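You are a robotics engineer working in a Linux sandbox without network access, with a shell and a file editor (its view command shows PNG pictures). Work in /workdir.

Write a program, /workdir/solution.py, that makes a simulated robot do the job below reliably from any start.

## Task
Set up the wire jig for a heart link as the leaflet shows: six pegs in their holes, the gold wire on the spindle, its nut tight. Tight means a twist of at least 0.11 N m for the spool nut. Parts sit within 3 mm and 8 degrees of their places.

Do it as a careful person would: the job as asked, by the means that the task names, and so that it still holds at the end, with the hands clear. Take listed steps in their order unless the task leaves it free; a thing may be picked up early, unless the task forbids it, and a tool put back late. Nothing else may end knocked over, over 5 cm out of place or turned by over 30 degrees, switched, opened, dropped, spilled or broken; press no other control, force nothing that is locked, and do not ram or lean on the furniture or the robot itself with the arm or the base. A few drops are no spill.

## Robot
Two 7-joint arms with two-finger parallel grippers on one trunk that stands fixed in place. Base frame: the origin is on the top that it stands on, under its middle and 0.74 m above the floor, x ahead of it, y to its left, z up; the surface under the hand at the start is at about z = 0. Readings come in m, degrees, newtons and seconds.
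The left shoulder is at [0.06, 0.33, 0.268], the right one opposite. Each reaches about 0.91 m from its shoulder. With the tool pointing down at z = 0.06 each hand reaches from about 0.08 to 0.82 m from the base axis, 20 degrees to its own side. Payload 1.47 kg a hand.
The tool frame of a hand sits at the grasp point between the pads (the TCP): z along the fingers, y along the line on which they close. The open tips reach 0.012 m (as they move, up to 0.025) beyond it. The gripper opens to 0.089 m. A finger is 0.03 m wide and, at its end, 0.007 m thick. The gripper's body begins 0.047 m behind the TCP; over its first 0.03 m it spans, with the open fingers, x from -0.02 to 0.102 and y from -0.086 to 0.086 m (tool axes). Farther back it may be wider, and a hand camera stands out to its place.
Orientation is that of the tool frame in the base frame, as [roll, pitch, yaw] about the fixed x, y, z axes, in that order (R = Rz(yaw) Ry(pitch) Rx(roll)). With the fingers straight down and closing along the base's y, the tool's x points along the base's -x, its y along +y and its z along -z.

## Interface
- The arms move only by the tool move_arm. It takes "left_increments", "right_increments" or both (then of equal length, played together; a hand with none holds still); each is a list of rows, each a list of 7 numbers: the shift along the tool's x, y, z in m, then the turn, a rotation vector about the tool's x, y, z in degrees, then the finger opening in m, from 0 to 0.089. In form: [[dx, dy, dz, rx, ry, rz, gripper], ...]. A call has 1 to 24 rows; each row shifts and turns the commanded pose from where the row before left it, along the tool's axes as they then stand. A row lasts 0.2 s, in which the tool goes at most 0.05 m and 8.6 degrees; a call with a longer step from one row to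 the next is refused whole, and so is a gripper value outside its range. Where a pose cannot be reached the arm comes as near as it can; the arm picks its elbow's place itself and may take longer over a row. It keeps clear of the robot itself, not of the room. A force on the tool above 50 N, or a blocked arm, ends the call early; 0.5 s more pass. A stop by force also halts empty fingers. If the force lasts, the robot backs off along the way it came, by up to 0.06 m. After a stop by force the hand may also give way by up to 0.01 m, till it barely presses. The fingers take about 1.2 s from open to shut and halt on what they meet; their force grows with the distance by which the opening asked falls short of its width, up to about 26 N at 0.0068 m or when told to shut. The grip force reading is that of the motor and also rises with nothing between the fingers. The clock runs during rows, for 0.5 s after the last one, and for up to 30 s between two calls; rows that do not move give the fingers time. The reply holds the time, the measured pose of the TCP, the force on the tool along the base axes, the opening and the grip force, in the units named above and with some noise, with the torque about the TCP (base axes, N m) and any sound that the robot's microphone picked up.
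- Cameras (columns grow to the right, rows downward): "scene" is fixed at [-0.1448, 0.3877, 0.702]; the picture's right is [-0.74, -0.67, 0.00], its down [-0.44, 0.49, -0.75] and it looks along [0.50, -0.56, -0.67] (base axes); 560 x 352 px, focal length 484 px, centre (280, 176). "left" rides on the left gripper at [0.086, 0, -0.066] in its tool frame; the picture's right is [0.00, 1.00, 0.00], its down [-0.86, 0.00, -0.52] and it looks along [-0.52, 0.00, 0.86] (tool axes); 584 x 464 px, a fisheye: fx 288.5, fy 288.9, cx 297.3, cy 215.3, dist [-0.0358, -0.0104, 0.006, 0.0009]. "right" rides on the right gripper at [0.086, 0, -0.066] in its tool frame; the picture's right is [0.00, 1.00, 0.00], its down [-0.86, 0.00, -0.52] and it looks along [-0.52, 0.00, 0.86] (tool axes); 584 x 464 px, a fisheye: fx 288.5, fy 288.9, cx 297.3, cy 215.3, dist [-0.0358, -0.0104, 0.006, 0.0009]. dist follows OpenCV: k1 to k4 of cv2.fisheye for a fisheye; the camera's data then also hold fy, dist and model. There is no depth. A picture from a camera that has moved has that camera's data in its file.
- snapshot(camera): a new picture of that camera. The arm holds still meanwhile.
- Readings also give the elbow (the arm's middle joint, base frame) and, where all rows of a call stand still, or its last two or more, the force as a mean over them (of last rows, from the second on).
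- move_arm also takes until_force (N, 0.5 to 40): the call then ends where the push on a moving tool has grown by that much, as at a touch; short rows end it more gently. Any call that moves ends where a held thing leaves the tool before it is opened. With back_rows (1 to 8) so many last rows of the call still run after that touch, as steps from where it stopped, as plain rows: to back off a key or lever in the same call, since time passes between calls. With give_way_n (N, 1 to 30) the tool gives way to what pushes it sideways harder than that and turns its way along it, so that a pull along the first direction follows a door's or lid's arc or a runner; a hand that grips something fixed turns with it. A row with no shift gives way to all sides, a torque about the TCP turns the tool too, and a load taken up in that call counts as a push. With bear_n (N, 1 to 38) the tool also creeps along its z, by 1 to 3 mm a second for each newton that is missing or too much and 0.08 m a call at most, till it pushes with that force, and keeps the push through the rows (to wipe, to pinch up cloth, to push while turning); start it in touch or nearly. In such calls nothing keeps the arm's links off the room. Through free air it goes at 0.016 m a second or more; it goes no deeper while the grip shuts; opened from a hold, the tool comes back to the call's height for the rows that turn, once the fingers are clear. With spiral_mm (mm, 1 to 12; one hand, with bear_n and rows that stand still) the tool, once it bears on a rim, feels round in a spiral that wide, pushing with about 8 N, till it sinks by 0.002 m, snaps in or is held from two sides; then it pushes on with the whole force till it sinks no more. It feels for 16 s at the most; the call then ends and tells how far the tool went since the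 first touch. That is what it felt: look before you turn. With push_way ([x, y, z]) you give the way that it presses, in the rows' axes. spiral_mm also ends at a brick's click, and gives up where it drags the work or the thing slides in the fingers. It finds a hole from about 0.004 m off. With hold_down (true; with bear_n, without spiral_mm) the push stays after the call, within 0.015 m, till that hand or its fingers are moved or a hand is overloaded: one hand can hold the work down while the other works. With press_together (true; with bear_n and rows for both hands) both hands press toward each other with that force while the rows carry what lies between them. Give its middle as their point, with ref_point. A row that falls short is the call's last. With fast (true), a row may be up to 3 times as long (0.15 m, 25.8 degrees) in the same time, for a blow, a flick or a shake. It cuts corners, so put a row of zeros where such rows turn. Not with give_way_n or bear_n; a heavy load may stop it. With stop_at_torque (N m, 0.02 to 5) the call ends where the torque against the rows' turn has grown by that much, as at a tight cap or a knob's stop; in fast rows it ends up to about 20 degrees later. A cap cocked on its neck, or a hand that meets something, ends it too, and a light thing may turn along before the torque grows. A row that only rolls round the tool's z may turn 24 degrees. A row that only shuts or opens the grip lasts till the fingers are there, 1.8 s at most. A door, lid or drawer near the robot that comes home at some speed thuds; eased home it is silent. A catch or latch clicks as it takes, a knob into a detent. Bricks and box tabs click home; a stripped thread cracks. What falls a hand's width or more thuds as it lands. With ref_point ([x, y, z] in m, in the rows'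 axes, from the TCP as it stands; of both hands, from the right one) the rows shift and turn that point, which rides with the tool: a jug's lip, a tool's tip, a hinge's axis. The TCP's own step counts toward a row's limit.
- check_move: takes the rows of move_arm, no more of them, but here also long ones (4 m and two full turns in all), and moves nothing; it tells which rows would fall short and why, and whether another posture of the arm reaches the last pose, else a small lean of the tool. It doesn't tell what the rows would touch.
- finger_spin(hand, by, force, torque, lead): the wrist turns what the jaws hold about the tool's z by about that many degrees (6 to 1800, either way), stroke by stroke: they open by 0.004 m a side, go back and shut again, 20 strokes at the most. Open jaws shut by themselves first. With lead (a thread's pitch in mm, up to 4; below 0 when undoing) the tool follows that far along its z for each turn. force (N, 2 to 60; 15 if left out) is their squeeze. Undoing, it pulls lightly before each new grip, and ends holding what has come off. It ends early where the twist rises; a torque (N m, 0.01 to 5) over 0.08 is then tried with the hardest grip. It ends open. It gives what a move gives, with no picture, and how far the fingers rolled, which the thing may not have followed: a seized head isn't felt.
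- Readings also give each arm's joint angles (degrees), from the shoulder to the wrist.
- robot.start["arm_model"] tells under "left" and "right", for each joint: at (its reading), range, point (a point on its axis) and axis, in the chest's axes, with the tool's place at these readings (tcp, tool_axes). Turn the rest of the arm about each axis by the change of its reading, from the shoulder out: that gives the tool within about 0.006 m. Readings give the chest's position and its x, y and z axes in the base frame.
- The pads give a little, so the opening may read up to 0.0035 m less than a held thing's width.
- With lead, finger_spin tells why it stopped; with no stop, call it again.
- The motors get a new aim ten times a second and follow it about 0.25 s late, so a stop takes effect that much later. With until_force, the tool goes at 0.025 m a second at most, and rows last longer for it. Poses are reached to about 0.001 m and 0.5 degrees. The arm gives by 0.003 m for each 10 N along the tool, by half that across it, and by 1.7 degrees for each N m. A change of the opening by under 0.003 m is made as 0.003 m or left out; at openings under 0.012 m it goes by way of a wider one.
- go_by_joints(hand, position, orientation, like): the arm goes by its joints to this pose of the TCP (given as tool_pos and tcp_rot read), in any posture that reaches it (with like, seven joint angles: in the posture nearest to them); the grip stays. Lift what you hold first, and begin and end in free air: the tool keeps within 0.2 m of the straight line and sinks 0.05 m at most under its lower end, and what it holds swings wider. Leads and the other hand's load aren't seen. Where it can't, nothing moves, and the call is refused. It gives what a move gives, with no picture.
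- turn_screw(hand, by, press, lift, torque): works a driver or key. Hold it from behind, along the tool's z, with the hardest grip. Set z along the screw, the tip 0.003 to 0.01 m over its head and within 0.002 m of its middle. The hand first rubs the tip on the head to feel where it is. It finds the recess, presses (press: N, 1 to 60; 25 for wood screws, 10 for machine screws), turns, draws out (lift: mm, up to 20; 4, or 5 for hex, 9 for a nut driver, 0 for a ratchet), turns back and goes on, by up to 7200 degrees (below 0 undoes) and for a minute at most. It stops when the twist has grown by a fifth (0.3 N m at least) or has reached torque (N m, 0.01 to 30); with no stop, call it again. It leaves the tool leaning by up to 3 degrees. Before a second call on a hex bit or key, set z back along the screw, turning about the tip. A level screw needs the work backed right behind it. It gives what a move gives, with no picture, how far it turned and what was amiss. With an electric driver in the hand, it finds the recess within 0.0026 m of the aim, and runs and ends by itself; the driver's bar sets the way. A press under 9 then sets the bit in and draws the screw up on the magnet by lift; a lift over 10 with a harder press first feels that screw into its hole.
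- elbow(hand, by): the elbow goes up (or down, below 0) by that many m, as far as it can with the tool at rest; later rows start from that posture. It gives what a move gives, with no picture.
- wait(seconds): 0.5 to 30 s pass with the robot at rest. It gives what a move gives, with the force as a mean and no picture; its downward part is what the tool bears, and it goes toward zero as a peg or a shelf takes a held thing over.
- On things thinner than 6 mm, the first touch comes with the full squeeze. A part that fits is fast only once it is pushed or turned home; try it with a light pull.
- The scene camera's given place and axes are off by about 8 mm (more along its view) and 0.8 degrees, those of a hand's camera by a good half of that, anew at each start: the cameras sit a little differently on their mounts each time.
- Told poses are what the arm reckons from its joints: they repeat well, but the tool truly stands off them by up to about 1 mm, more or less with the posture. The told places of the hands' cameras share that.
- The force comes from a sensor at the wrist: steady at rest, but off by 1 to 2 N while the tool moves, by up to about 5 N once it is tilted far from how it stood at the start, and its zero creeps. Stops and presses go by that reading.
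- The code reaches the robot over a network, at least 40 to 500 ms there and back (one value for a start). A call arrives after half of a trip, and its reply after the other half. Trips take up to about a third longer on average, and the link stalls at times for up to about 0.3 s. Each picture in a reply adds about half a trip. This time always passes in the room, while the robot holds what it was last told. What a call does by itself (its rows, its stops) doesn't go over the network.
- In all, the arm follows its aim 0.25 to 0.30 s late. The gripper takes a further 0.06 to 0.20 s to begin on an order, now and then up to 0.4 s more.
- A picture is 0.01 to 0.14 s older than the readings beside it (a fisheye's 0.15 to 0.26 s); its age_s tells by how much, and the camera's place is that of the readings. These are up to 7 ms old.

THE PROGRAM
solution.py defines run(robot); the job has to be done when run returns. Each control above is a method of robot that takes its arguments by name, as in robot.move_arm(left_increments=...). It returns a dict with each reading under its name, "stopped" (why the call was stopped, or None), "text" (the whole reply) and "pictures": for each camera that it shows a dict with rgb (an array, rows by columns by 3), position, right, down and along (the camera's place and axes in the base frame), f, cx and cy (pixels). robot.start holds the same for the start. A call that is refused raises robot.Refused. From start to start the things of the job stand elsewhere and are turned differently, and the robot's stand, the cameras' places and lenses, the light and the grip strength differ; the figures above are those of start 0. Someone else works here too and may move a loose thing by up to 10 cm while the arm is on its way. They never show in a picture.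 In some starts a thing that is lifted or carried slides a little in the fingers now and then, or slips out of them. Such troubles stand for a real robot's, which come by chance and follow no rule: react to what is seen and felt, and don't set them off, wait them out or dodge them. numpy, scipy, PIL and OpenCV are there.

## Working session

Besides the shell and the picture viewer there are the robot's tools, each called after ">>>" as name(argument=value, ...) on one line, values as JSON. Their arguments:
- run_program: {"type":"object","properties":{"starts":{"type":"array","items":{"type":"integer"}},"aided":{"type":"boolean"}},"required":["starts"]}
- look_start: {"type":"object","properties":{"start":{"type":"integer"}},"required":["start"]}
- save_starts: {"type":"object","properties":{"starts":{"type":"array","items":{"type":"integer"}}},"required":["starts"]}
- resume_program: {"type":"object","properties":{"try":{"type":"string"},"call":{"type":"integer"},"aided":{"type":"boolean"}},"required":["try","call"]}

Start 0 reads:
time: 0.0
left_tool_pos: [0.3708, 0.126, 0.3105]
left_tcp_rot: [180.0, -0.1, -179.8]
left_ft_force: [0.0, 0.0, 0.0]
left_moment: [0.0, 0.0, 0.0]
left_finger_gap: 0.0887
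left_grasp_force: 0.1
left_joint angles: [61.1, -22.9, -23.0, 123.9, -8.9, 77.6, -138.2]
left_elbow: [0.044, 0.4011, 0.557]
right_tool_pos: [0.3563, -0.1634, 0.3295]
right_tcp_rot: [179.9, 0.0, 179.9]
right_ft_force: [0.0, 0.0, 0.0]
right_moment: [0.0, 0.0, 0.0]
right_finger_gap: 0.0887
right_grasp_force: 0.0
right_joint angles: [59.6, -30.1, -23.0, 125.8, -11.4, 82.4, -138.9]
right_elbow: [0.0249, -0.431, 0.5461]
chest position: [0.0001, -0.0002, 0.2681]
chest axes: [[1.0, 0.0004, 0.0], [-0.0004, 1.0, 0.0], [0.0, 0.0, 1.0]]
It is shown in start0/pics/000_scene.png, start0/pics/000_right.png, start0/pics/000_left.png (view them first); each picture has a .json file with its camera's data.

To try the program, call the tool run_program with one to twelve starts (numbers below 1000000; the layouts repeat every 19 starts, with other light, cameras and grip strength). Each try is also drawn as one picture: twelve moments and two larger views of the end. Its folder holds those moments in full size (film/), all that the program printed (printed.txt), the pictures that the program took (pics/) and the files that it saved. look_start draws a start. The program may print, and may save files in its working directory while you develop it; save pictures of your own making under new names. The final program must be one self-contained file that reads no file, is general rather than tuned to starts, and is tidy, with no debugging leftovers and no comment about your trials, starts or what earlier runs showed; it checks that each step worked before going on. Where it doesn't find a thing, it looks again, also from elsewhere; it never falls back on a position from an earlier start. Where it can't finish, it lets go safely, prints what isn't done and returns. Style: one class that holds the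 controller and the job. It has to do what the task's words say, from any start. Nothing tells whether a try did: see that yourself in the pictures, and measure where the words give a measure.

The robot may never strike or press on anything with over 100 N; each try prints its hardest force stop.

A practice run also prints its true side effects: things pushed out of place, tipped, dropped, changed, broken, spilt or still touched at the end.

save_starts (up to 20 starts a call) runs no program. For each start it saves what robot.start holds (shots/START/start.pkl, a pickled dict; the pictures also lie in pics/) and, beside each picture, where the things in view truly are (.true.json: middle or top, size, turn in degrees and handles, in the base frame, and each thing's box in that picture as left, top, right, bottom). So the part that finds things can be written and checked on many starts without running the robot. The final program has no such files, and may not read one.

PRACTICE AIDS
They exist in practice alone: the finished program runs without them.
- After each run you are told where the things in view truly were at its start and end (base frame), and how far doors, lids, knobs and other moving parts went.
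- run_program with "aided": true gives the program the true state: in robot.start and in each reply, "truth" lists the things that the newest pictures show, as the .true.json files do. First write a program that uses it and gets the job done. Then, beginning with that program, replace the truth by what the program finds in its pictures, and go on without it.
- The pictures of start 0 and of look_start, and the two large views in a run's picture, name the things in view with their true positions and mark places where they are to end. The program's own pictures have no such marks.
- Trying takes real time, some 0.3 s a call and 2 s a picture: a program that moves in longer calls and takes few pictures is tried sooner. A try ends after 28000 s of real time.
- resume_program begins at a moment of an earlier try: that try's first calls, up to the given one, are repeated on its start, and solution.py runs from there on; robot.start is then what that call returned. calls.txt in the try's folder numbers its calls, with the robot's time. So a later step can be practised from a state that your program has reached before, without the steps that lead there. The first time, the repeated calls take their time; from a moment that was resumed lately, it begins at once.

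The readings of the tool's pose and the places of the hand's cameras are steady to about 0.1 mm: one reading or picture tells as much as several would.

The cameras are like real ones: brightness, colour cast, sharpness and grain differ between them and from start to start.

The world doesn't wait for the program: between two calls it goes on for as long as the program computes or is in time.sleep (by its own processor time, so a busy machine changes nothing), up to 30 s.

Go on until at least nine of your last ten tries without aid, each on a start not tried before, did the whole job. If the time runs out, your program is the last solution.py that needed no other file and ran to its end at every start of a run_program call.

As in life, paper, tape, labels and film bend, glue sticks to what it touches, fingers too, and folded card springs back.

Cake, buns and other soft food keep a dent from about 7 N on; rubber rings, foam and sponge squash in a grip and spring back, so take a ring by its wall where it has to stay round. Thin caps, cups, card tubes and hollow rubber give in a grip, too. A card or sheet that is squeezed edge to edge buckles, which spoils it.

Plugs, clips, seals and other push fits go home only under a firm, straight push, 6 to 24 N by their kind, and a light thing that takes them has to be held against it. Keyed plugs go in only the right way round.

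```bash
cd /workdir; ls -laR . | head -50; cat start0/pics/*.json; nproc; free -g; python3 -V; pip list 2>/dev/null
```

```text
.:
total 16
drwxr-xr-x  4 agent agent 4096 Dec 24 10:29 .
drwxr-xr-x 22 root  root  4096 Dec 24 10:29 ..
drwxr-xr-x  2 agent agent 4096 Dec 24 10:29 pics
drwxr-xr-x  3 agent agent 4096 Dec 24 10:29 start0

./pics:
total 8
drwxr-xr-x 2 agent agent 4096 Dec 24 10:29 .
drwxr-xr-x 4 agent agent 4096 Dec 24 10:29 ..

./start0:
total 12
drwxr-xr-x 3 agent agent 4096 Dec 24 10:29 .
drwxr-xr-x 4 agent agent 4096 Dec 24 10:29 ..
drwxr-xr-x 2 agent agent 4096 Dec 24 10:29 pics

./start0/pics:
total 960
drwxr-xr-x 2 agent agent   4096 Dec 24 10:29 .
drwxr-xr-x 3 agent agent   4096 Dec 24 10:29 ..
-rw-r--r-- 1 agent agent    270 Jan  1  1970 000_left.json
-rw-r--r-- 1 agent agent 344100 Jan  1  1970 000_left.png
-rw-r--r-- 1 agent agent    271 Jan  1  1970 000_right.json
-rw-r--r-- 1 agent agent 309443 Jan  1  1970 000_right.png
-rw-r--r-- 1 agent agent    197 Jan  1  1970 000_scene.json
-rw-r--r-- 1 agent agent 300636 Jan  1  1970 000_scene.png
{"position": [0.2849, 0.1275, 0.3772], "right": [-0.0034, 1.0, 0.001], "down": [0.8569, 0.0024, 0.5155], "along": [0.5155, 0.0027, -0.8569], "f": 288.5, "cx": 297.3, "cy": 215.3, "fy": 288.9, "dist": [-0.0358, -0.0104, 0.006, 0.0009], "model": "fisheye", "age_s": 0.221}{"position": [0.2699, -0.1643, 0.3952], "right": [0.0016, 1.0, 0.0034], "down": [0.8556, -0.0031, 0.5176], "along": [0.5176, 0.002, -0.8556], "f": 288.5, "cx": 297.3, "cy": 215.3, "fy": 288.9, "dist": [-0.0358, -0.0104, 0.006, 0.0009], "model": "fisheye", "age_s": 0.198}{"position": [-0.1448, 0.3877, 0.702], "right": [-0.7441, -0.668, 0.0], "down": [-0.4442, 0.4948, -0.7469], "along": [0.4989, -0.5557, -0.665], "f": 483.6, "cx": 280.0, "cy": 176.0, "age_s":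 0.022}2
               total        used        free      shared  buff/cache   available
Mem:               3           0           3           0           0           3
Swap:              0           0           0
Python 3.13.15
```

View /workdir/start0/pics/000_scene.png

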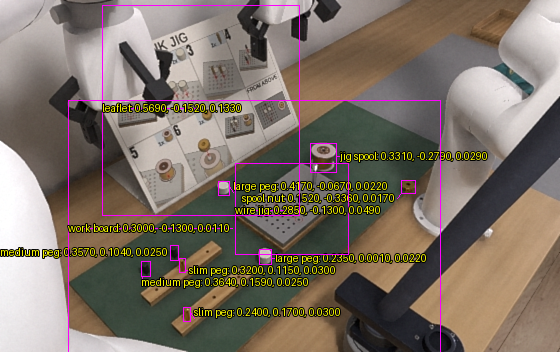

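View /workdir/start0/pics/000_right.png

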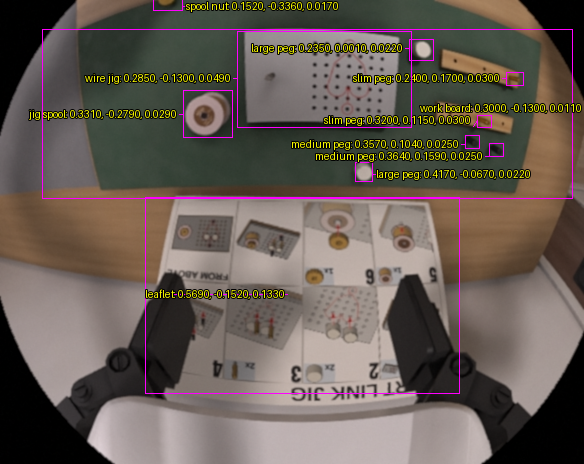

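View /workdir/start0/pics/000_left.png

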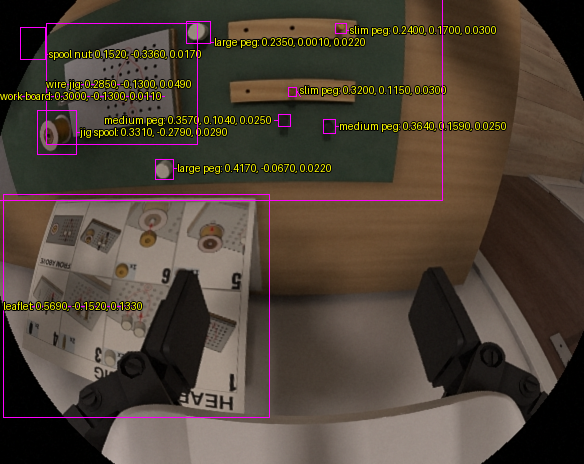

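>>> save_starts(starts=[0,1,2,3,4,5,6,7,8,9,10,11,12,13,14,15,16,17,18])

```text
shots/0: start.pkl, pics/000_scene.true.json, pics/000_right.true.json, pics/000_left.true.json
shots/1: start.pkl, pics/000_scene.true.json, pics/000_right.true.json, pics/000_left.true.json
shots/2: start.pkl, pics/000_scene.true.json, pics/000_right.true.json, pics/000_left.true.json
shots/3: start.pkl, pics/000_scene.true.json, pics/000_right.true.json, pics/000_left.true.json
shots/4: start.pkl, pics/000_scene.true.json, pics/000_right.true.json, pics/000_left.true.json
shots/5: start.pkl, pics/000_scene.true.json, pics/000_right.true.json, pics/000_left.true.json
shots/6: start.pkl, pics/000_scene.true.json, pics/000_right.true.json, pics/000_left.true.json
shots/7: start.pkl, pics/000_scene.true.json, pics/000_right.true.json, pics/000_left.true.json
shots/8: start.pkl, pics/000_scene.true.json, pics/000_right.true.json, pics/000_left.true.json
shots/9: start.pkl, pics/000_scene.true.json, pics/000_right.true.json, pics/000_left.true.json
shots/10: start.pkl, pics/000_scene.true.json, pics/000_right.true.json, pics/000_left.true.json
shots/11: start.pkl, pics/000_scene.true.json, pics/000_right.true.json, pics/000_left.true.json
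shots/12: start.pkl, pics/000_scene.true.json, pics/000_right.true.json, pics/000_left.true.json
shots/13: start.pkl, pics/000_scene.true.json, pics/000_right.true.json, pics/000_left.true.json
shots/14: start.pkl, pics/000_scene.true.json, pics/000_right.true.json, pics/000_left.true.json
shots/15: start.pkl, pics/000_scene.true.json, pics/000_right.true.json, pics/000_left.true.json
shots/16: start.pkl, pics/000_scene.true.json, pics/000_right.true.json, pics/000_left.true.json
shots/17: start.pkl, pics/000_scene.true.json, pics/000_right.true.json, pics/000_left.true.json
shots/18: start.pkl, pics/000_scene.true.json, pics/000_right.true.json, pics/000_left.true.json
```

```bash
cd /workdir; ls shots/0/pics; cat shots/0/pics/000_scene.true.json; echo; python3 -c "
import pickle
s=pickle.load(open('shots/0/start.pkl','rb'))
for k,v in s.items():
    if k=='pictures':
        for c,p in v.items(): print(c,{a:(b if a!='rgb' else b.shape) for a,b in p.items()})
    else: print(k,':',v)
"
```

```text
000_left.json
000_left.png
000_left.true.json
000_right.json
000_right.png
000_right.true.json
000_scene.json
000_scene.png
000_scene.true.json
{"time_s": 0.0, "things": [{"name": "large peg", "centre": [0.235, 0.001, 0.022], "size": [0.022, 0.022, 0.026], "yaw": -156.0, "tilt": 0, "foot_top_z": [0.009, 0.035], "box": [259, 249, 271, 264]}, {"name": "large peg", "centre": [0.417, -0.067, 0.022], "size": [0.022, 0.022, 0.026], "yaw": -140.0, "tilt": 0, "foot_top_z": [0.009, 0.035], "box": [218, 181, 229, 195]}, {"name": "slim peg", "centre": [0.32, 0.115, 0.03], "size": [0.008, 0.008, 0.038], "yaw": -90.0, "tilt": 0, "foot_top_z": [0.011, 0.049], "box": [179, 258, 185, 272]}, {"name": "slim peg", "centre": [0.24, 0.17, 0.03], "size": [0.008, 0.008, 0.038], "yaw": -90.0, "tilt":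 0, "foot_top_z": [0.011, 0.049], "box": [183, 307, 190, 321]}, {"name": "medium peg", "centre": [0.364, 0.159, 0.025], "size": [0.012, 0.012, 0.032], "yaw": 45.0, "tilt": 0, "foot_top_z": [0.009, 0.041], "box": [141, 261, 150, 276]}, {"name": "medium peg", "centre": [0.357, 0.104, 0.025], "size": [0.012, 0.012, 0.032], "yaw": -18.0, "tilt": 0, "foot_top_z": [0.009, 0.041], "box": [170, 245, 178, 260]}, {"name": "jig spool", "centre": [0.331, -0.279, 0.029], "size": [0.052, 0.052, 0.039], "yaw": -52.0, "tilt": 0, "foot_top_z": [0.009, 0.048], "box": [310, 143, 336, 172]}, {"name": "spool nut", "centre": [0.152, -0.336, 0.017], "size": [0.028, 0.028, 0.015], "yaw": 31.0, "tilt": 0, "foot_top_z": [0.009, 0.024], "box": [401, 180, 415, 193]}, {"name": "wire jig", "centre": [0.285, -0.13, 0.049], "size": [0.194, 0.124, 0.08], "yaw": -90.0, "tilt": 0, "foot_top_z": [0.009, 0.089], "box": [235, 163, 348, 254]}, {"name": "leaflet", "centre": [0.569, -0.152, 0.133], "size": [0.42, 0.193, 0.265], "yaw": -91.0, "tilt": 0, "foot_top_z": [0.0, 0.265], "box": [102, 5, 299, 215]}, {"name": "work board", "centre": [0.3, -0.13, 0.011], "size": [0.78, 0.3, 0.021], "yaw": -90.0, "tilt": 0, "foot_top_z": [0.0, 0.021], "box": [68, 100, 440, 352]}]}
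stopped : None
text : time: 0.0
left_tool_pos: [0.3708, 0.126, 0.3105]
left_tcp_rot: [180.0, -0.1, -179.8]
left_ft_force: [0.0, 0.0, 0.0]
left_moment: [0.0, 0.0, 0.0]
left_finger_gap: 0.0887
left_grasp_force: 0.1
left_joint angles: [61.1, -22.9, -23.0, 123.9, -8.9, 77.6, -138.2]
left_elbow: [0.044, 0.4011, 0.557]
right_tool_pos: [0.3563, -0.1634, 0.3295]
right_tcp_rot: [179.9, 0.0, 179.9]
right_ft_force: [0.0, 0.0, 0.0]
right_moment: [0.0, 0.0, 0.0]
right_finger_gap: 0.0887
right_grasp_force: 0.0
right_joint angles: [59.6, -30.1, -23.0, 125.8, -11.4, 82.4, -138.9]
right_elbow: [0.0249, -0.431, 0.5461]
chest position: [0.0001, -0.0002, 0.2681]
chest axes: [[1.0, 0.0004, 0.0], [-0.0004, 1.0, 0.0], [0.0, 0.0, 1.0]]
time : 0.0
left_tool_pos : [0.3708, 0.126, 0.3105]
left_tcp_rot : [180.0, -0.1, -179.8]
left_ft_force : [0.0, 0.0, 0.0]
left_moment : [0.0, 0.0, 0.0]
left_finger_gap : 0.0887
left_grasp_force : 0.1
left_joint angles : [61.1, -22.9, -23.0, 123.9, -8.9, 77.6, -138.2]
left_elbow : [0.044, 0.4011, 0.557]
right_tool_pos : [0.3563, -0.1634, 0.3295]
right_tcp_rot : [179.9, 0.0, 179.9]
right_ft_force : [0.0, 0.0, 0.0]
right_moment : [0.0, 0.0, 0.0]
right_finger_gap : 0.0887
right_grasp_force : 0.0
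right_joint angles : [59.6, -30.1, -23.0, 125.8, -11.4, 82.4, -138.9]
right_elbow : [0.0249, -0.431, 0.5461]
chest position : [0.0001, -0.0002, 0.2681]
chest axes : [[1.0, 0.0004, 0.0], [-0.0004, 1.0, 0.0], [0.0, 0.0, 1.0]]
scene {'position': array([-0.1448,  0.3877,  0.702 ]), 'right': array([-0.7441, -0.668 ,  0.    ]), 'down': array([-0.4442,  0.4948, -0.7469]), 'along': array([ 0.4989, -0.5557, -0.665 ]), 'f': 483.6, 'cx': 280.0, 'cy': 176.0, 'age_s': 0.022, 'rgb': (352, 560, 3)}
right {'position': array([ 0.2699, -0.1643,  0.3952]), 'right': array([0.0016, 1.    , 0.0034]), 'down': array([ 0.8556, -0.0031,  0.5176]), 'along': array([ 0.5176,  0.002 , -0.8556]), 'f': 288.5, 'cx': 297.3, 'cy': 215.3, 'fy': 288.9, 'dist': array([-0.0358, -0.0104,  0.006 ,  0.0009]), 'model': 'fisheye', 'age_s': 0.198, 'rgb': (464, 584, 3)}
left {'position': array([0.2849, 0.1275, 0.3772]), 'right': array([-0.0034,  1.    ,  0.001 ]), 'down': array([0.8569, 0.0024, 0.5155]), 'along': array([ 0.5155,  0.0027, -0.8569]), 'f': 288.5, 'cx': 297.3, 'cy': 215.3, 'fy': 288.9, 'dist': array([-0.0358, -0.0104,  0.006 ,  0.0009]), 'model': 'fisheye', 'age_s': 0.221, 'rgb': (464, 584, 3)}
arm_model : {'left': {'at': [61.07, -22.9, -23.0, 123.9, -8.88, 77.57, -138.2], 'range': [[-175.0, 175.0], [-116.0, 118.0], [-175.0, 175.0], [-3.0, 181.0], [-175.0, 175.0], [-95.0, 178.0], [-175.0, 175.0]], 'point': [[0.06, 0.33, 0.0], [0.06, 0.33, 0.0], [0.0049, 0.4298, 0.2699], [0.0443, 0.4007, 0.2888], [0.3145, 0.1764, 0.2894], [0.3145, 0.1764, 0.2894], [0.3712, 0.1259, 0.1923]], 'axis': [[0.0, 0.0, -1.0], [0.8752, 0.4838, 0.0], [0.1882, -0.3405, -0.9212], [0.6315, 0.7603, -0.152], [-0.7293, 0.649, 0.2165], [0.6646, 0.7472, -0.0013], [0.0018, 0.0002, 1.0]], 'slides': [False, False, False, False, False, False,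 False], 'tcp': [0.3709, 0.1259, 0.0425], 'tool_axes': [[-1.0, -0.0026, 0.0018], [-0.0026, 1.0, -0.0002], [-0.0018, -0.0002, -1.0]]}, 'right': {'at': [59.64, -30.13, -23.04, 125.77, -11.38, 82.38, -138.89], 'range': [[-175.0, 175.0], [-116.0, 118.0], [-175.0, 175.0], [-3.0, 181.0], [-175.0, 175.0], [-95.0, 178.0], [-175.0, 175.0]], 'point': [[0.06, -0.33, 0.0], [0.06, -0.33, 0.0], [-0.0143, -0.4569, 0.2535], [0.0245, -0.4312, 0.2777], [0.2985, -0.2137, 0.3082], [0.2985, -0.2137, 0.3082], [0.356, -0.1637, 0.2114]], 'axis': [[0.0, 0.0, 1.0], [-0.8629, 0.5054, 0.0], [-0.2537, -0.4331, 0.8649], [-0.6229, 0.7572, 0.1965], [0.7487, 0.6499, -0.1308], [-0.6554, 0.7553, 0.0009], [0.0008, 0.002, -1.0]], 'slides': [False, False, False, False, False, False, False], 'tcp': [0.3561, -0.1634, 0.0616], 'tool_axes': [[-1.0, 0.0027, -0.0008], [0.0027, 1.0, 0.002], [0.0008, 0.002, -1.0]]}}
```

```bash
cd /workdir; cat > sheet.py <<'E'
import pickle,json,numpy as np,cv2
ims=[]
for i in range(19):
    s=pickle.load(open(f'shots/{i}/start.pkl','rb'))
    im=s['pictures']['scene']['rgb'].copy()
    cv2.putText(im,str(i),(5,20),0,0.7,(255,0,0),2)
    ims.append(im)
    t=json.load(open(f'shots/{i}/pics/000_scene.true.json'))
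    print(i,s['left_tool_pos'],s['right_tool_pos'],s['chest position'])
    for th in t['things']: print('    ',th['name'],th['centre'],th['size'],th['yaw'],th['tilt'], {k:v for k,v in th.items() if k not in ('name','centre','size','yaw','tilt','box','foot_top_z')})
ims.append(ims[0]*0)
for k in range(2):
    a=ims[k*9:k*9+9]
    cv2.imwrite(f'sheet{k}.png',np.vstack([np.hstack(a[r*3:r*3+3]) for r in range(3)])[...,::-1])
E
python3 sheet.py
```

```text
0 [0.3708, 0.126, 0.3105] [0.3563, -0.1634, 0.3295] [0.0001, -0.0002, 0.2681]
     large peg [0.235, 0.001, 0.022] [0.022, 0.022, 0.026] -156.0 0 {}
     large peg [0.417, -0.067, 0.022] [0.022, 0.022, 0.026] -140.0 0 {}
     slim peg [0.32, 0.115, 0.03] [0.008, 0.008, 0.038] -90.0 0 {}
     slim peg [0.24, 0.17, 0.03] [0.008, 0.008, 0.038] -90.0 0 {}
     medium peg [0.364, 0.159, 0.025] [0.012, 0.012, 0.032] 45.0 0 {}
     medium peg [0.357, 0.104, 0.025] [0.012, 0.012, 0.032] -18.0 0 {}
     jig spool [0.331, -0.279, 0.029] [0.052, 0.052, 0.039] -52.0 0 {}
     spool nut [0.152, -0.336, 0.017] [0.028, 0.028, 0.015] 31.0 0 {}
     wire jig [0.285, -0.13, 0.049] [0.194, 0.124, 0.08] -90.0 0 {}
     leaflet [0.569, -0.152, 0.133] [0.42, 0.193, 0.265] -91.0 0 {}
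     work board [0.3, -0.13, 0.011] [0.78, 0.3, 0.021] -90.0 0 {}
1 [0.4278, 0.177, 0.2829] [0.3489, -0.1782, 0.3328] [-0.0, -0.0, 0.2681]
     large peg [0.468, -0.138, 0.022] [0.022, 0.022, 0.026] 140.0 0 {}
     large peg [0.449, 0.016, 0.022] [0.022, 0.022, 0.026] -1.0 0 {}
     slim peg [0.37, 0.165, 0.03] [0.008, 0.008, 0.038] -90.0 0 {}
     slim peg [0.29, 0.22, 0.03] [0.008, 0.008, 0.038] -90.0 0 {}
     medium peg [0.431, 0.151, 0.025] [0.012, 0.012, 0.032] 58.0 0 {}
     medium peg [0.399, 0.272, 0.025] [0.012, 0.012, 0.032] -158.0 0 {}
     jig spool [0.462, -0.046, 0.029] [0.052, 0.052, 0.039] -26.0 0 {}
     spool nut [0.256, -0.313, 0.017] [0.028, 0.028, 0.015] -135.0 0 {}
     wire jig [0.335, -0.08, 0.049] [0.194, 0.124, 0.08] -90.0 0 {}
     work board [0.35, -0.08, 0.011] [0.78, 0.3, 0.021] -90.0 0 {}
     leaflet [0.614, -0.067, 0.133] [0.42, 0.193, 0.265] -90.0 0 {}
2 [0.3821, 0.0836, 0.318] [0.3976, -0.2377, 0.3061] [-0.0002, 0.0001, 0.2681]
     large peg [0.437, -0.097, 0.022] [0.022, 0.022, 0.026] 118.0 0 {}
     large peg [0.408, 0.036, 0.022] [0.022, 0.022, 0.026] 179.0 0 {}
     slim peg [0.37, 0.115, 0.03] [0.008, 0.008, 0.038] -90.0 0 {}
     slim peg [0.29, 0.17, 0.03] [0.008, 0.008, 0.038] -90.0 0 {}
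     medium peg [0.446, 0.195, 0.025] [0.012, 0.012, 0.032] -12.0 0 {}
     medium peg [0.41, 0.133, 0.025] [0.012, 0.012, 0.032] 138.0 0 {}
     jig spool [0.462, -0.326, 0.029] [0.052, 0.052, 0.039] 160.0 0 {}
     spool nut [0.234, -0.416, 0.017] [0.028, 0.028, 0.015] -171.0 0 {}
     wire jig [0.335, -0.13, 0.049] [0.194, 0.124, 0.08] -90.0 0 {}
     leaflet [0.613, -0.134, 0.133] [0.42, 0.193, 0.265] -90.0 0 {}
     work board [0.35, -0.13, 0.011] [0.78, 0.3, 0.021] -90.0 0 {}
3 [0.5195, 0.3819, 0.2899] [0.4867, -0.0853, 0.2638] [0.0001, 0.0002, 0.2681]
     large peg [0.393, 0.166, 0.022] [0.022, 0.022, 0.026] 82.0 0 {}
     large peg [0.395, 0.088, 0.022] [0.022, 0.022, 0.026] 102.0 0 {}
     slim peg [0.32, 0.215, 0.03] [0.008, 0.008, 0.038] -90.0 0 {}
     slim peg [0.24, 0.27, 0.03] [0.008, 0.008, 0.038] -90.0 0 {}
     medium peg [0.271, 0.23, 0.025] [0.012, 0.012, 0.032] 124.0 0 {}
     medium peg [0.367, 0.288, 0.025] [0.012, 0.012, 0.032] -80.0 0 {}
     jig spool [0.371, -0.209, 0.029] [0.052, 0.052, 0.039] -80.0 0 {}
     spool nut [0.23, -0.287, 0.017] [0.028, 0.028, 0.015] -117.0 0 {}
     leaflet [0.569, -0.044, 0.133] [0.42, 0.193, 0.265] -90.0 0 {}
     wire jig [0.285, -0.03, 0.049] [0.194, 0.124, 0.08] -90.0 0 {}
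     work board [0.3, -0.03, 0.011] [0.78, 0.3, 0.021] -90.0 0 {}
4 [0.3211, 0.4547, 0.2586] [0.4631, 0.0017, 0.3357] [0.0001, -0.0001, 0.2679]
     large peg [0.291, 0.275, 0.022] [0.022, 0.022, 0.026] -143.0 0 {}
     large peg [0.269, 0.219, 0.022] [0.022, 0.022, 0.026] 125.0 0 {}
     slim peg [0.32, 0.315, 0.03] [0.008, 0.008, 0.038] -90.0 0 {}
     slim peg [0.24, 0.37, 0.03] [0.008, 0.008, 0.038] -90.0 0 {}
     medium peg [0.395, 0.394, 0.025] [0.012, 0.012, 0.032] -136.0 0 {}
     medium peg [0.373, 0.348, 0.025] [0.012, 0.012, 0.032] 104.0 0 {}
     jig spool [0.408, 0.159, 0.029] [0.052, 0.052, 0.039] 104.0 0 {}
     spool nut [0.153, -0.143, 0.017] [0.028, 0.028, 0.015] 23.0 0 {}
     leaflet [0.566, -0.014, 0.133] [0.42, 0.193, 0.265] -90.0 0 {}
     wire jig [0.285, 0.07, 0.049] [0.194, 0.124, 0.08] -90.0 0 {}
     work board [0.3, 0.07, 0.011] [0.78, 0.3, 0.021] -90.0 0 {}
5 [0.4116, 0.2115, 0.3208] [0.3669, -0.1373, 0.3166] [0.0, -0.0002, 0.268]
     large peg [0.397, 0.059, 0.022] [0.022, 0.022, 0.026] -51.0 0 {}
     large peg [0.449, -0.069, 0.022] [0.022, 0.022, 0.026] -33.0 0 {}
     slim peg [0.37, 0.165, 0.03] [0.008, 0.008, 0.038] -90.0 0 {}
     slim peg [0.29, 0.22, 0.03] [0.008, 0.008, 0.038] -90.0 0 {}
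     medium peg [0.313, 0.164, 0.025] [0.012, 0.012, 0.032] -11.0 0 {}
     medium peg [0.427, 0.148, 0.025] [0.012, 0.012, 0.032] 124.0 0 {}
     jig spool [0.463, -0.18, 0.029] [0.052, 0.052, 0.039] 103.0 0 {}
     spool nut [0.192, -0.325, 0.012] [0.028, 0.028, 0.015] -59.0 49 {}
     wire jig [0.335, -0.08, 0.049] [0.194, 0.124, 0.08] -90.0 0 {}
     work board [0.35, -0.08, 0.011] [0.78, 0.3, 0.021] -90.0 0 {}
     leaflet [0.615, -0.101, 0.133] [0.42, 0.193, 0.265] -90.0 0 {}
6 [0.3633, 0.2872, 0.3385] [0.5032, -0.0318, 0.2848] [-0.0002, 0.0001, 0.268]
     large peg [0.417, 0.186, 0.022] [0.022, 0.022, 0.026] -88.0 0 {}
     large peg [0.328, 0.186, 0.022] [0.022, 0.022, 0.026] -152.0 0 {}
     slim peg [0.37, 0.265, 0.03] [0.008, 0.008, 0.038] -90.0 0 {}
     slim peg [0.29, 0.32, 0.03] [0.008, 0.008, 0.038] -90.0 0 {}
     medium peg [0.325, 0.257, 0.025] [0.012, 0.012, 0.032] -104.0 0 {}
     medium peg [0.395, 0.395, 0.025] [0.012, 0.012, 0.032] -26.0 0 {}
     jig spool [0.364, -0.125, 0.029] [0.052, 0.052, 0.039] 124.0 0 {}
     spool nut [0.286, -0.234, 0.017] [0.028, 0.028, 0.015] 60.0 0 {}
     leaflet [0.615, 0.013, 0.133] [0.42, 0.193, 0.265] -89.0 0 {}
     wire jig [0.335, 0.02, 0.049] [0.194, 0.124, 0.08] -90.0 0 {}
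     work board [0.35, 0.02, 0.011] [0.78, 0.3, 0.021] -90.0 0 {}
7 [0.43, 0.4124, 0.2863] [0.4621, 0.0308, 0.2797] [-0.0001, -0.0, 0.2678]
     large peg [0.392, 0.151, 0.022] [0.022, 0.022, 0.026] -90.0 0 {}
     large peg [0.273, 0.24, 0.02] [0.022, 0.022, 0.026] 91.0 90 {}
     slim peg [0.32, 0.265, 0.03] [0.008, 0.008, 0.038] -90.0 0 {}
     slim peg [0.24, 0.32, 0.03] [0.008, 0.008, 0.038] -90.0 0 {}
     medium peg [0.373, 0.368, 0.025] [0.012, 0.012, 0.032] 70.0 0 {}
     medium peg [0.273, 0.353, 0.025] [0.012, 0.012, 0.032] 123.0 0 {}
     jig spool [0.287, -0.15, 0.029] [0.052, 0.052, 0.039] 71.0 0 {}
     spool nut [0.166, -0.234, 0.017] [0.028, 0.028, 0.015] 120.0 0 {}
     leaflet [0.57, 0.02, 0.133] [0.42, 0.193, 0.265] -90.0 0 {}
     wire jig [0.285, 0.02, 0.049] [0.194, 0.124, 0.08] -90.0 0 {}
     work board [0.3, 0.02, 0.011] [0.78, 0.3, 0.021] -90.0 0 {}
8 [0.3454, 0.1841, 0.3506] [0.3581, -0.1576, 0.3351] [0.0, 0.0, 0.2683]
     large peg [0.327, 0.014, 0.02] [0.022, 0.022, 0.026] -180.0 90 {}
     large peg [0.248, 0.015, 0.022] [0.022, 0.022, 0.026] -177.0 0 {}
     slim peg [0.32, 0.115, 0.03] [0.008, 0.008, 0.038] -90.0 0 {}
     slim peg [0.24, 0.17, 0.03] [0.008, 0.008, 0.038] -90.0 0 {}
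     medium peg [0.399, 0.207, 0.025] [0.012, 0.012, 0.032] 123.0 0 {}
     medium peg [0.303, 0.253, 0.025] [0.012, 0.012, 0.032] -67.0 0 {}
     jig spool [0.401, -0.211, 0.029] [0.052, 0.052, 0.039] 75.0 0 {}
     spool nut [0.193, -0.32, 0.017] [0.028, 0.028, 0.015] -109.0 0 {}
     wire jig [0.285, -0.13, 0.049] [0.194, 0.124, 0.08] -90.0 0 {}
     leaflet [0.565, -0.163, 0.133] [0.42, 0.193, 0.265] -90.0 0 {}
     work board [0.3, -0.13, 0.011] [0.78, 0.3, 0.021] -90.0 0 {}
9 [0.4156, 0.4926, 0.3193] [0.4621, -0.029, 0.3614] [0.0, 0.0, 0.268]
     large peg [0.416, 0.25, 0.022] [0.022, 0.022, 0.026] 104.0 0 {}
     large peg [0.464, 0.284, 0.022] [0.022, 0.022, 0.026] 98.0 0 {}
     slim peg [0.37, 0.315, 0.03] [0.008, 0.008, 0.038] -90.0 0 {}
     slim peg [0.29, 0.37, 0.03] [0.008, 0.008, 0.038] -90.0 0 {}
     medium peg [0.395, 0.341, 0.025] [0.012, 0.012, 0.032] 127.0 0 {}
     medium peg [0.316, 0.381, 0.025] [0.012, 0.012, 0.032] 111.0 0 {}
     jig spool [0.377, -0.104, 0.029] [0.052, 0.052, 0.039] 152.0 0 {}
     spool nut [0.23, -0.188, 0.017] [0.028, 0.028, 0.015] 48.0 0 {}
     leaflet [0.62, 0.07, 0.133] [0.42, 0.193, 0.265] -90.0 0 {}
     wire jig [0.335, 0.07, 0.049] [0.194, 0.124, 0.08] -90.0 0 {}
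     work board [0.35, 0.07, 0.011] [0.78, 0.3, 0.021] -90.0 0 {}
10 [0.4164, 0.5107, 0.322] [0.4631, 0.0051, 0.3451] [0.0, 0.0, 0.2679]
     large peg [0.265, 0.219, 0.022] [0.022, 0.022, 0.026] 57.0 0 {}
     large peg [0.309, 0.203, 0.022] [0.022, 0.022, 0.026] 6.0 0 {}
     slim peg [0.32, 0.315, 0.03] [0.008, 0.008, 0.038] -90.0 0 {}
     slim peg [0.24, 0.37, 0.03] [0.008, 0.008, 0.038] -90.0 0 {}
     medium peg [0.289, 0.424, 0.025] [0.012, 0.012, 0.032] 150.0 0 {}
     medium peg [0.417, 0.354, 0.025] [0.012, 0.012, 0.032] 34.0 0 {}
     jig spool [0.268, -0.115, 0.029] [0.052, 0.052, 0.039] 177.0 0 {}
     spool nut [0.214, -0.219, 0.017] [0.028, 0.028, 0.015] 65.0 0 {}
     leaflet [0.57, 0.07, 0.133] [0.42, 0.193, 0.265] -90.0 0 {}
     wire jig [0.285, 0.07, 0.049] [0.194, 0.124, 0.08] -90.0 0 {}
     work board [0.3, 0.07, 0.011] [0.78, 0.3, 0.021] -90.0 0 {}
11 [0.4277, 0.1764, 0.2904] [0.4176, -0.1993, 0.3077] [0.0001, 0.0001, 0.2679]
     large peg [0.456, -0.163, 0.022] [0.022, 0.022, 0.026] -117.0 0 {}
     large peg [0.338, 0.104, 0.02] [0.022, 0.022, 0.026] 88.0 90 {}
     slim peg [0.37, 0.165, 0.03] [0.008, 0.008, 0.038] -90.0 0 {}
     slim peg [0.29, 0.22, 0.03] [0.008, 0.008, 0.038] -90.0 0 {}
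     medium peg [0.322, 0.242, 0.025] [0.012, 0.012, 0.032] -89.0 0 {}
     medium peg [0.375, 0.3, 0.025] [0.012, 0.012, 0.032] -112.0 0 {}
     jig spool [0.284, -0.238, 0.029] [0.052, 0.052, 0.039] 170.0 0 {}
     spool nut [0.221, -0.29, 0.017] [0.028, 0.028, 0.015] -116.0 0 {}
     wire jig [0.335, -0.08, 0.049] [0.194, 0.124, 0.08] -90.0 0 {}
     leaflet [0.62, -0.08, 0.133] [0.42, 0.193, 0.265] -90.0 0 {}
     work board [0.35, -0.08, 0.011] [0.78, 0.3, 0.021] -90.0 0 {}
12 [0.4027, 0.2285, 0.3251] [0.4413, -0.1399, 0.271] [0.0001, -0.0001, 0.2678]
     large peg [0.416, -0.094, 0.022] [0.022, 0.022, 0.026] 167.0 0 {}
     large peg [0.361, 0.113, 0.022] [0.022, 0.022, 0.026] -45.0 0 {}
     slim peg [0.32, 0.165, 0.03] [0.008, 0.008, 0.038] -90.0 0 {}
     slim peg [0.24, 0.22, 0.03] [0.008, 0.008, 0.038] -90.0 0 {}
     medium peg [0.348, 0.279, 0.025] [0.012, 0.012, 0.032] -43.0 0 {}
     medium peg [0.296, 0.231, 0.025] [0.012, 0.012, 0.032] 92.0 0 {}
     jig spool [0.275, -0.229, 0.029] [0.052, 0.052, 0.039] -161.0 0 {}
     spool nut [0.184, -0.29, 0.017] [0.028, 0.028, 0.015] 87.0 0 {}
     leaflet [0.57, -0.08, 0.133] [0.42, 0.193, 0.265] -90.0 0 {}
     wire jig [0.285, -0.08, 0.049] [0.194, 0.124, 0.08] -90.0 0 {}
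     work board [0.3, -0.08, 0.011] [0.78, 0.3, 0.021] -90.0 0 {}
13 [0.3896, 0.2493, 0.3095] [0.4594, -0.0527, 0.2712] [0.0001, 0.0001, 0.2681]
     large peg [0.304, 0.1, 0.022] [0.022, 0.022, 0.026] -42.0 0 {}
     large peg [0.364, 0.187, 0.022] [0.022, 0.022, 0.026] -118.0 0 {}
     slim peg [0.32, 0.215, 0.03] [0.008, 0.008, 0.038] -90.0 0 {}
     slim peg [0.24, 0.27, 0.03] [0.008, 0.008, 0.038] -90.0 0 {}
     medium peg [0.416, 0.229, 0.025] [0.012, 0.012, 0.032] 142.0 0 {}
     medium peg [0.296, 0.299, 0.025] [0.012, 0.012, 0.032] -14.0 0 {}
     jig spool [0.234, -0.202, 0.029] [0.052, 0.052, 0.039] 59.0 0 {}
     spool nut [0.24, -0.319, 0.017] [0.028, 0.028, 0.015] -167.0 0 {}
     leaflet [0.57, -0.03, 0.133] [0.42, 0.193, 0.265] -90.0 0 {}
     wire jig [0.285, -0.03, 0.049] [0.194, 0.124, 0.08] -90.0 0 {}
     work board [0.3, -0.03, 0.011] [0.78, 0.3, 0.021] -90.0 0 {}
14 [0.3641, 0.1458, 0.316] [0.3758, -0.1109, 0.3222] [0.0001, -0.0001, 0.2681]
     large peg [0.277, 0.068, 0.022] [0.022, 0.022, 0.026] -175.0 0 {}
     large peg [0.452, 0.025, 0.022] [0.022, 0.022, 0.026] -54.0 0 {}
     slim peg [0.37, 0.165, 0.03] [0.008, 0.008, 0.038] -90.0 0 {}
     slim peg [0.29, 0.22, 0.03] [0.008, 0.008, 0.038] -90.0 0 {}
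     medium peg [0.402, 0.218, 0.025] [0.012, 0.012, 0.032] 46.0 0 {}
     medium peg [0.454, 0.228, 0.025] [0.012, 0.012, 0.032] -73.0 0 {}
     jig spool [0.383, -0.243, 0.029] [0.052, 0.052, 0.039] -151.0 0 {}
     spool nut [0.187, -0.36, 0.009] [0.028, 0.028, 0.015] 28.0 11 {}
     wire jig [0.335, -0.08, 0.049] [0.194, 0.124, 0.08] -90.0 0 {}
     work board [0.35, -0.08, 0.011] [0.78, 0.3, 0.021] -90.0 0 {}
     leaflet [0.62, -0.08, 0.133] [0.42, 0.193, 0.265] -90.0 0 {}
15 [0.4305, 0.1702, 0.307] [0.3511, -0.1742, 0.3326] [0.0001, 0.0001, 0.268]
     large peg [0.303, -0.224, 0.022] [0.022, 0.022, 0.026] 50.0 0 {}
     large peg [0.399, -0.071, 0.022] [0.022, 0.022, 0.026] 43.0 0 {}
     slim peg [0.32, 0.165, 0.03] [0.008, 0.008, 0.038] -90.0 0 {}
     slim peg [0.24, 0.22, 0.03] [0.008, 0.008, 0.038] -90.0 0 {}
     medium peg [0.401, 0.234, 0.025] [0.012, 0.012, 0.032] 167.0 0 {}
     medium peg [0.352, 0.182, 0.025] [0.012, 0.012, 0.032] 27.0 0 {}
     jig spool [0.37, -0.268, 0.029] [0.052, 0.052, 0.039] -105.0 0 {}
     spool nut [0.235, -0.334, 0.017] [0.028, 0.028, 0.015] 30.0 0 {}
     wire jig [0.285, -0.08, 0.049] [0.194, 0.124, 0.08] -90.0 0 {}
     leaflet [0.57, -0.08, 0.133] [0.42, 0.193, 0.265] -90.0 0 {}
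     work board [0.3, -0.08, 0.011] [0.78, 0.3, 0.021] -90.0 0 {}
16 [0.4, 0.3504, 0.2779] [0.3811, -0.0889, 0.2994] [0.0, -0.0002, 0.268]
     large peg [0.239, 0.095, 0.022] [0.022, 0.022, 0.026] 167.0 0 {}
     large peg [0.259, -0.159, 0.022] [0.022, 0.022, 0.026] -153.0 0 {}
     slim peg [0.32, 0.215, 0.03] [0.008, 0.008, 0.038] -90.0 0 {}
     slim peg [0.24, 0.27, 0.03] [0.008, 0.008, 0.038] -90.0 0 {}
     medium peg [0.268, 0.284, 0.025] [0.012, 0.012, 0.032] -122.0 0 {}
     medium peg [0.29, 0.343, 0.025] [0.012, 0.012, 0.032] -133.0 0 {}
     jig spool [0.349, -0.189, 0.029] [0.052, 0.052, 0.039] -96.0 0 {}
     spool nut [0.237, -0.252, 0.017] [0.028, 0.028, 0.015] 32.0 0 {}
     leaflet [0.566, -0.03, 0.133] [0.42, 0.193, 0.265] -91.0 0 {}
     wire jig [0.285, -0.03, 0.049] [0.194, 0.124, 0.08] -90.0 0 {}
     work board [0.3, -0.03, 0.011] [0.78, 0.3, 0.021] -90.0 0 {}
17 [0.3776, 0.1051, 0.3066] [0.3443, -0.1865, 0.3394] [-0.0, 0.0001, 0.2678]
     large peg [0.364, -0.221, 0.022] [0.022, 0.022, 0.026] -94.0 0 {}
     large peg [0.456, 0.1, 0.022] [0.022, 0.022, 0.026] -85.0 0 {}
     slim peg [0.37, 0.165, 0.03] [0.008, 0.008, 0.038] -90.0 0 {}
     slim peg [0.29, 0.22, 0.03] [0.008, 0.008, 0.038] -90.0 0 {}
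     medium peg [0.4, 0.287, 0.025] [0.012, 0.012, 0.032] 32.0 0 {}
     medium peg [0.314, 0.309, 0.025] [0.012, 0.012, 0.032] -95.0 0 {}
     jig spool [0.442, -0.302, 0.029] [0.052, 0.052, 0.039] 5.0 0 {}
     spool nut [0.192, -0.316, 0.012] [0.028, 0.028, 0.015] -63.0 51 {}
     wire jig [0.335, -0.08, 0.049] [0.194, 0.124, 0.08] -90.0 0 {}
     work board [0.35, -0.08, 0.011] [0.78, 0.3, 0.021] -90.0 0 {}
     leaflet [0.62, -0.08, 0.133] [0.42, 0.193, 0.265] -90.0 0 {}
18 [0.375, 0.115, 0.2986] [0.3395, -0.1949, 0.347] [0.0001, 0.0002, 0.2681]
     large peg [0.422, -0.048, 0.022] [0.022, 0.022, 0.026] -2.0 0 {}
     large peg [0.422, 0.086, 0.022] [0.022, 0.022, 0.026] -23.0 0 {}
     slim peg [0.37, 0.115, 0.03] [0.008, 0.008, 0.038] -90.0 0 {}
     slim peg [0.29, 0.17, 0.03] [0.008, 0.008, 0.038] -90.0 0 {}
     medium peg [0.305, 0.254, 0.025] [0.012, 0.012, 0.032] 154.0 0 {}
     medium peg [0.466, 0.099, 0.025] [0.012, 0.012, 0.032] -2.0 0 {}
     jig spool [0.386, -0.29, 0.029] [0.052, 0.052, 0.039] 33.0 0 {}
     spool nut [0.29, -0.384, 0.017] [0.028, 0.028, 0.015] 119.0 0 {}
     wire jig [0.335, -0.13, 0.049] [0.194, 0.124, 0.08] -90.0 0 {}
     work board [0.35, -0.13, 0.011] [0.78, 0.3, 0.021] -90.0 0 {}
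     leaflet [0.619, -0.135, 0.133] [0.42, 0.193, 0.265] -89.0 0 {}
```

View /workdir/sheet0.png

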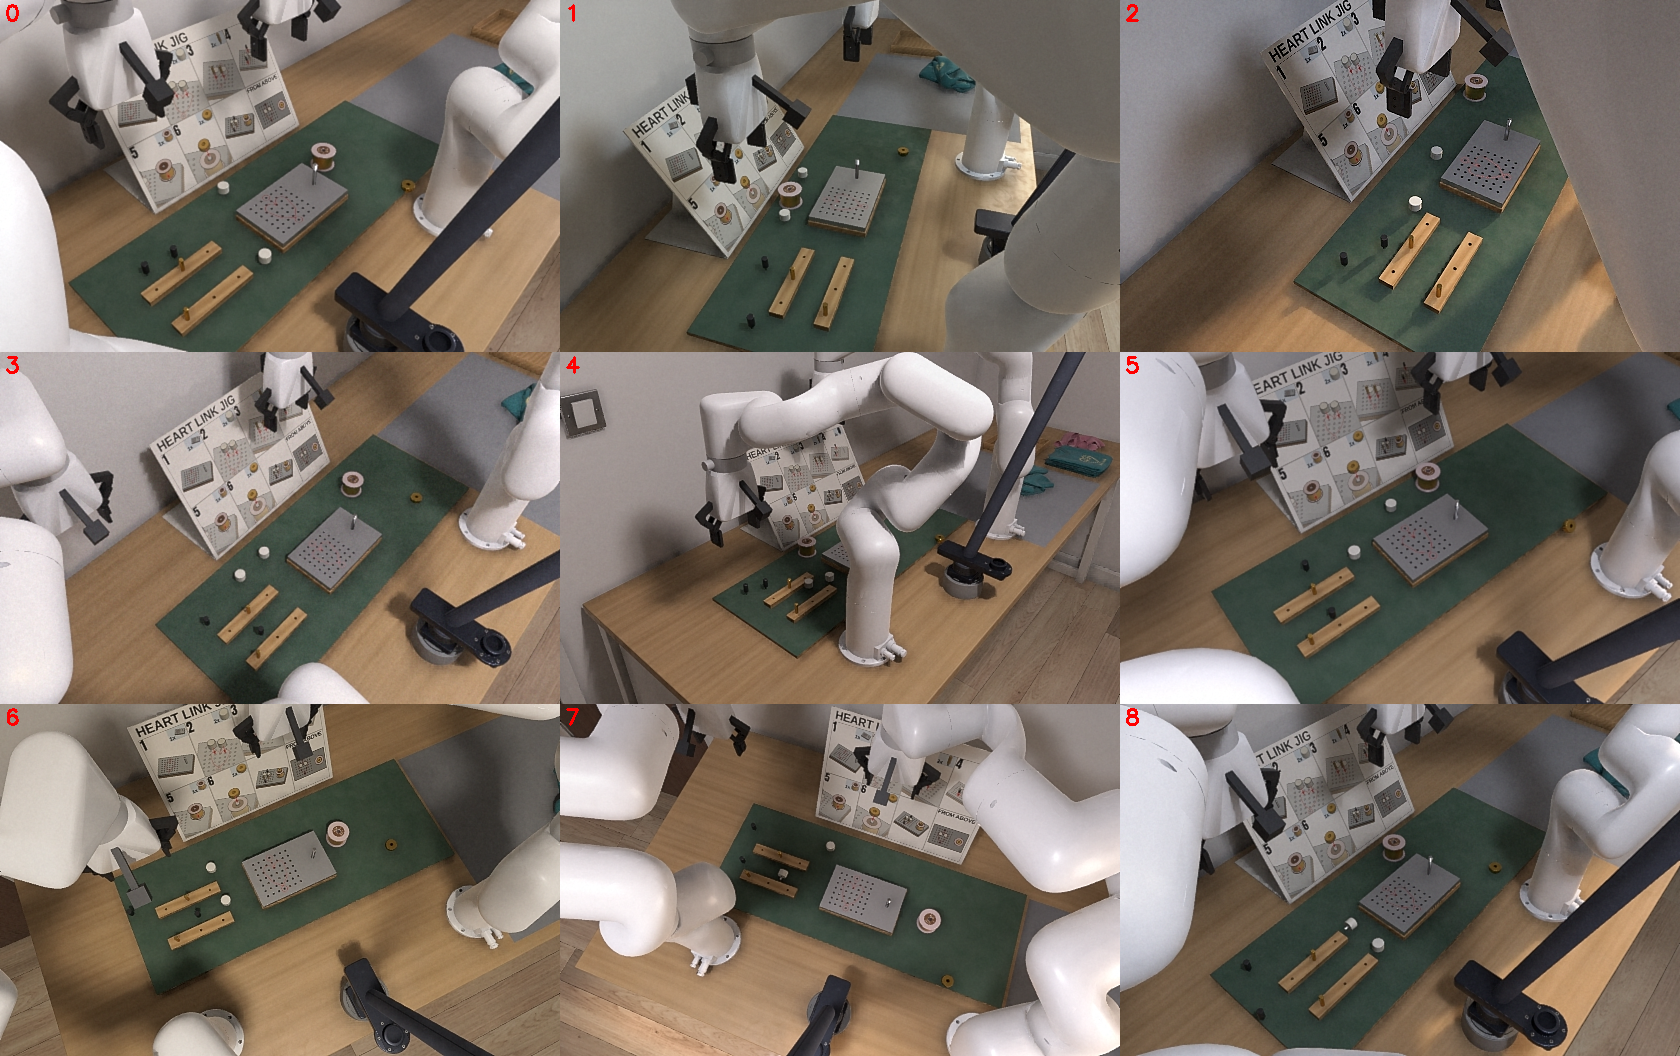

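View /workdir/sheet1.png

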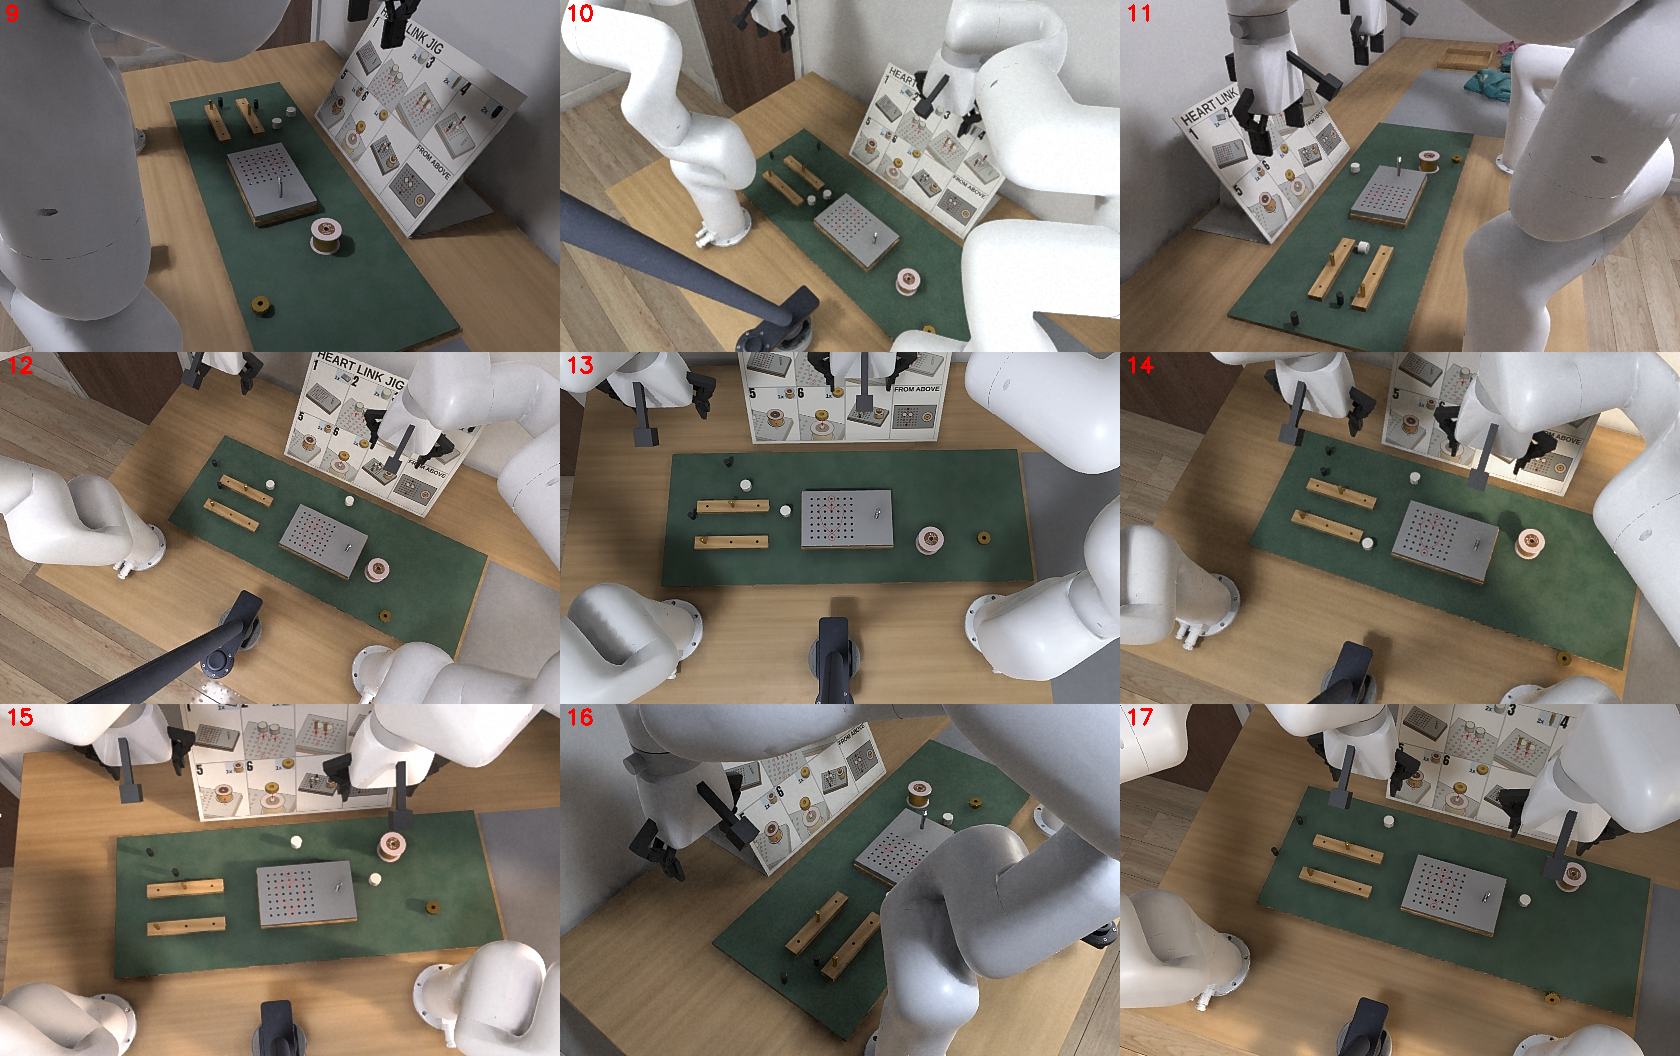

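>>> look_start(start=13)

```text
time: 0.0
left_tool_pos: [0.3896, 0.2493, 0.3095]
left_tcp_rot: [180.0, -0.1, -179.9]
left_ft_force: [0.0, 0.0, 0.0]
left_moment: [0.0, 0.0, 0.0]
left_finger_gap: 0.0889
left_grasp_force: 0.1
left_joint angles: [46.7, -30.9, -25.6, 129.0, -12.9, 79.7, -153.2]
left_elbow: [0.001, 0.4251, 0.5439]
right_tool_pos: [0.4594, -0.0527, 0.2712]
right_tcp_rot: [-180.0, 0.0, -179.8]
right_ft_force: [0.0, 0.0, 0.0]
right_moment: [0.0, 0.0, 0.0]
right_finger_gap: 0.0889
right_grasp_force: 0.1
right_joint angles: [29.5, 1.8, 5.3, 107.7, -0.2, 70.5, -145.2]
right_elbow: [0.1111, -0.2948, 0.5591]
chest position: [0.0001, 0.0001, 0.2681]
chest axes: [[1.0, 0.0004, 0.0], [-0.0004, 1.0, 0.0], [0.0, 0.0, 1.0]]
pictures: runs/002_start13/pics/000_scene.png, runs/002_start13/pics/000_right.png, runs/002_start13/pics/000_left.png
```

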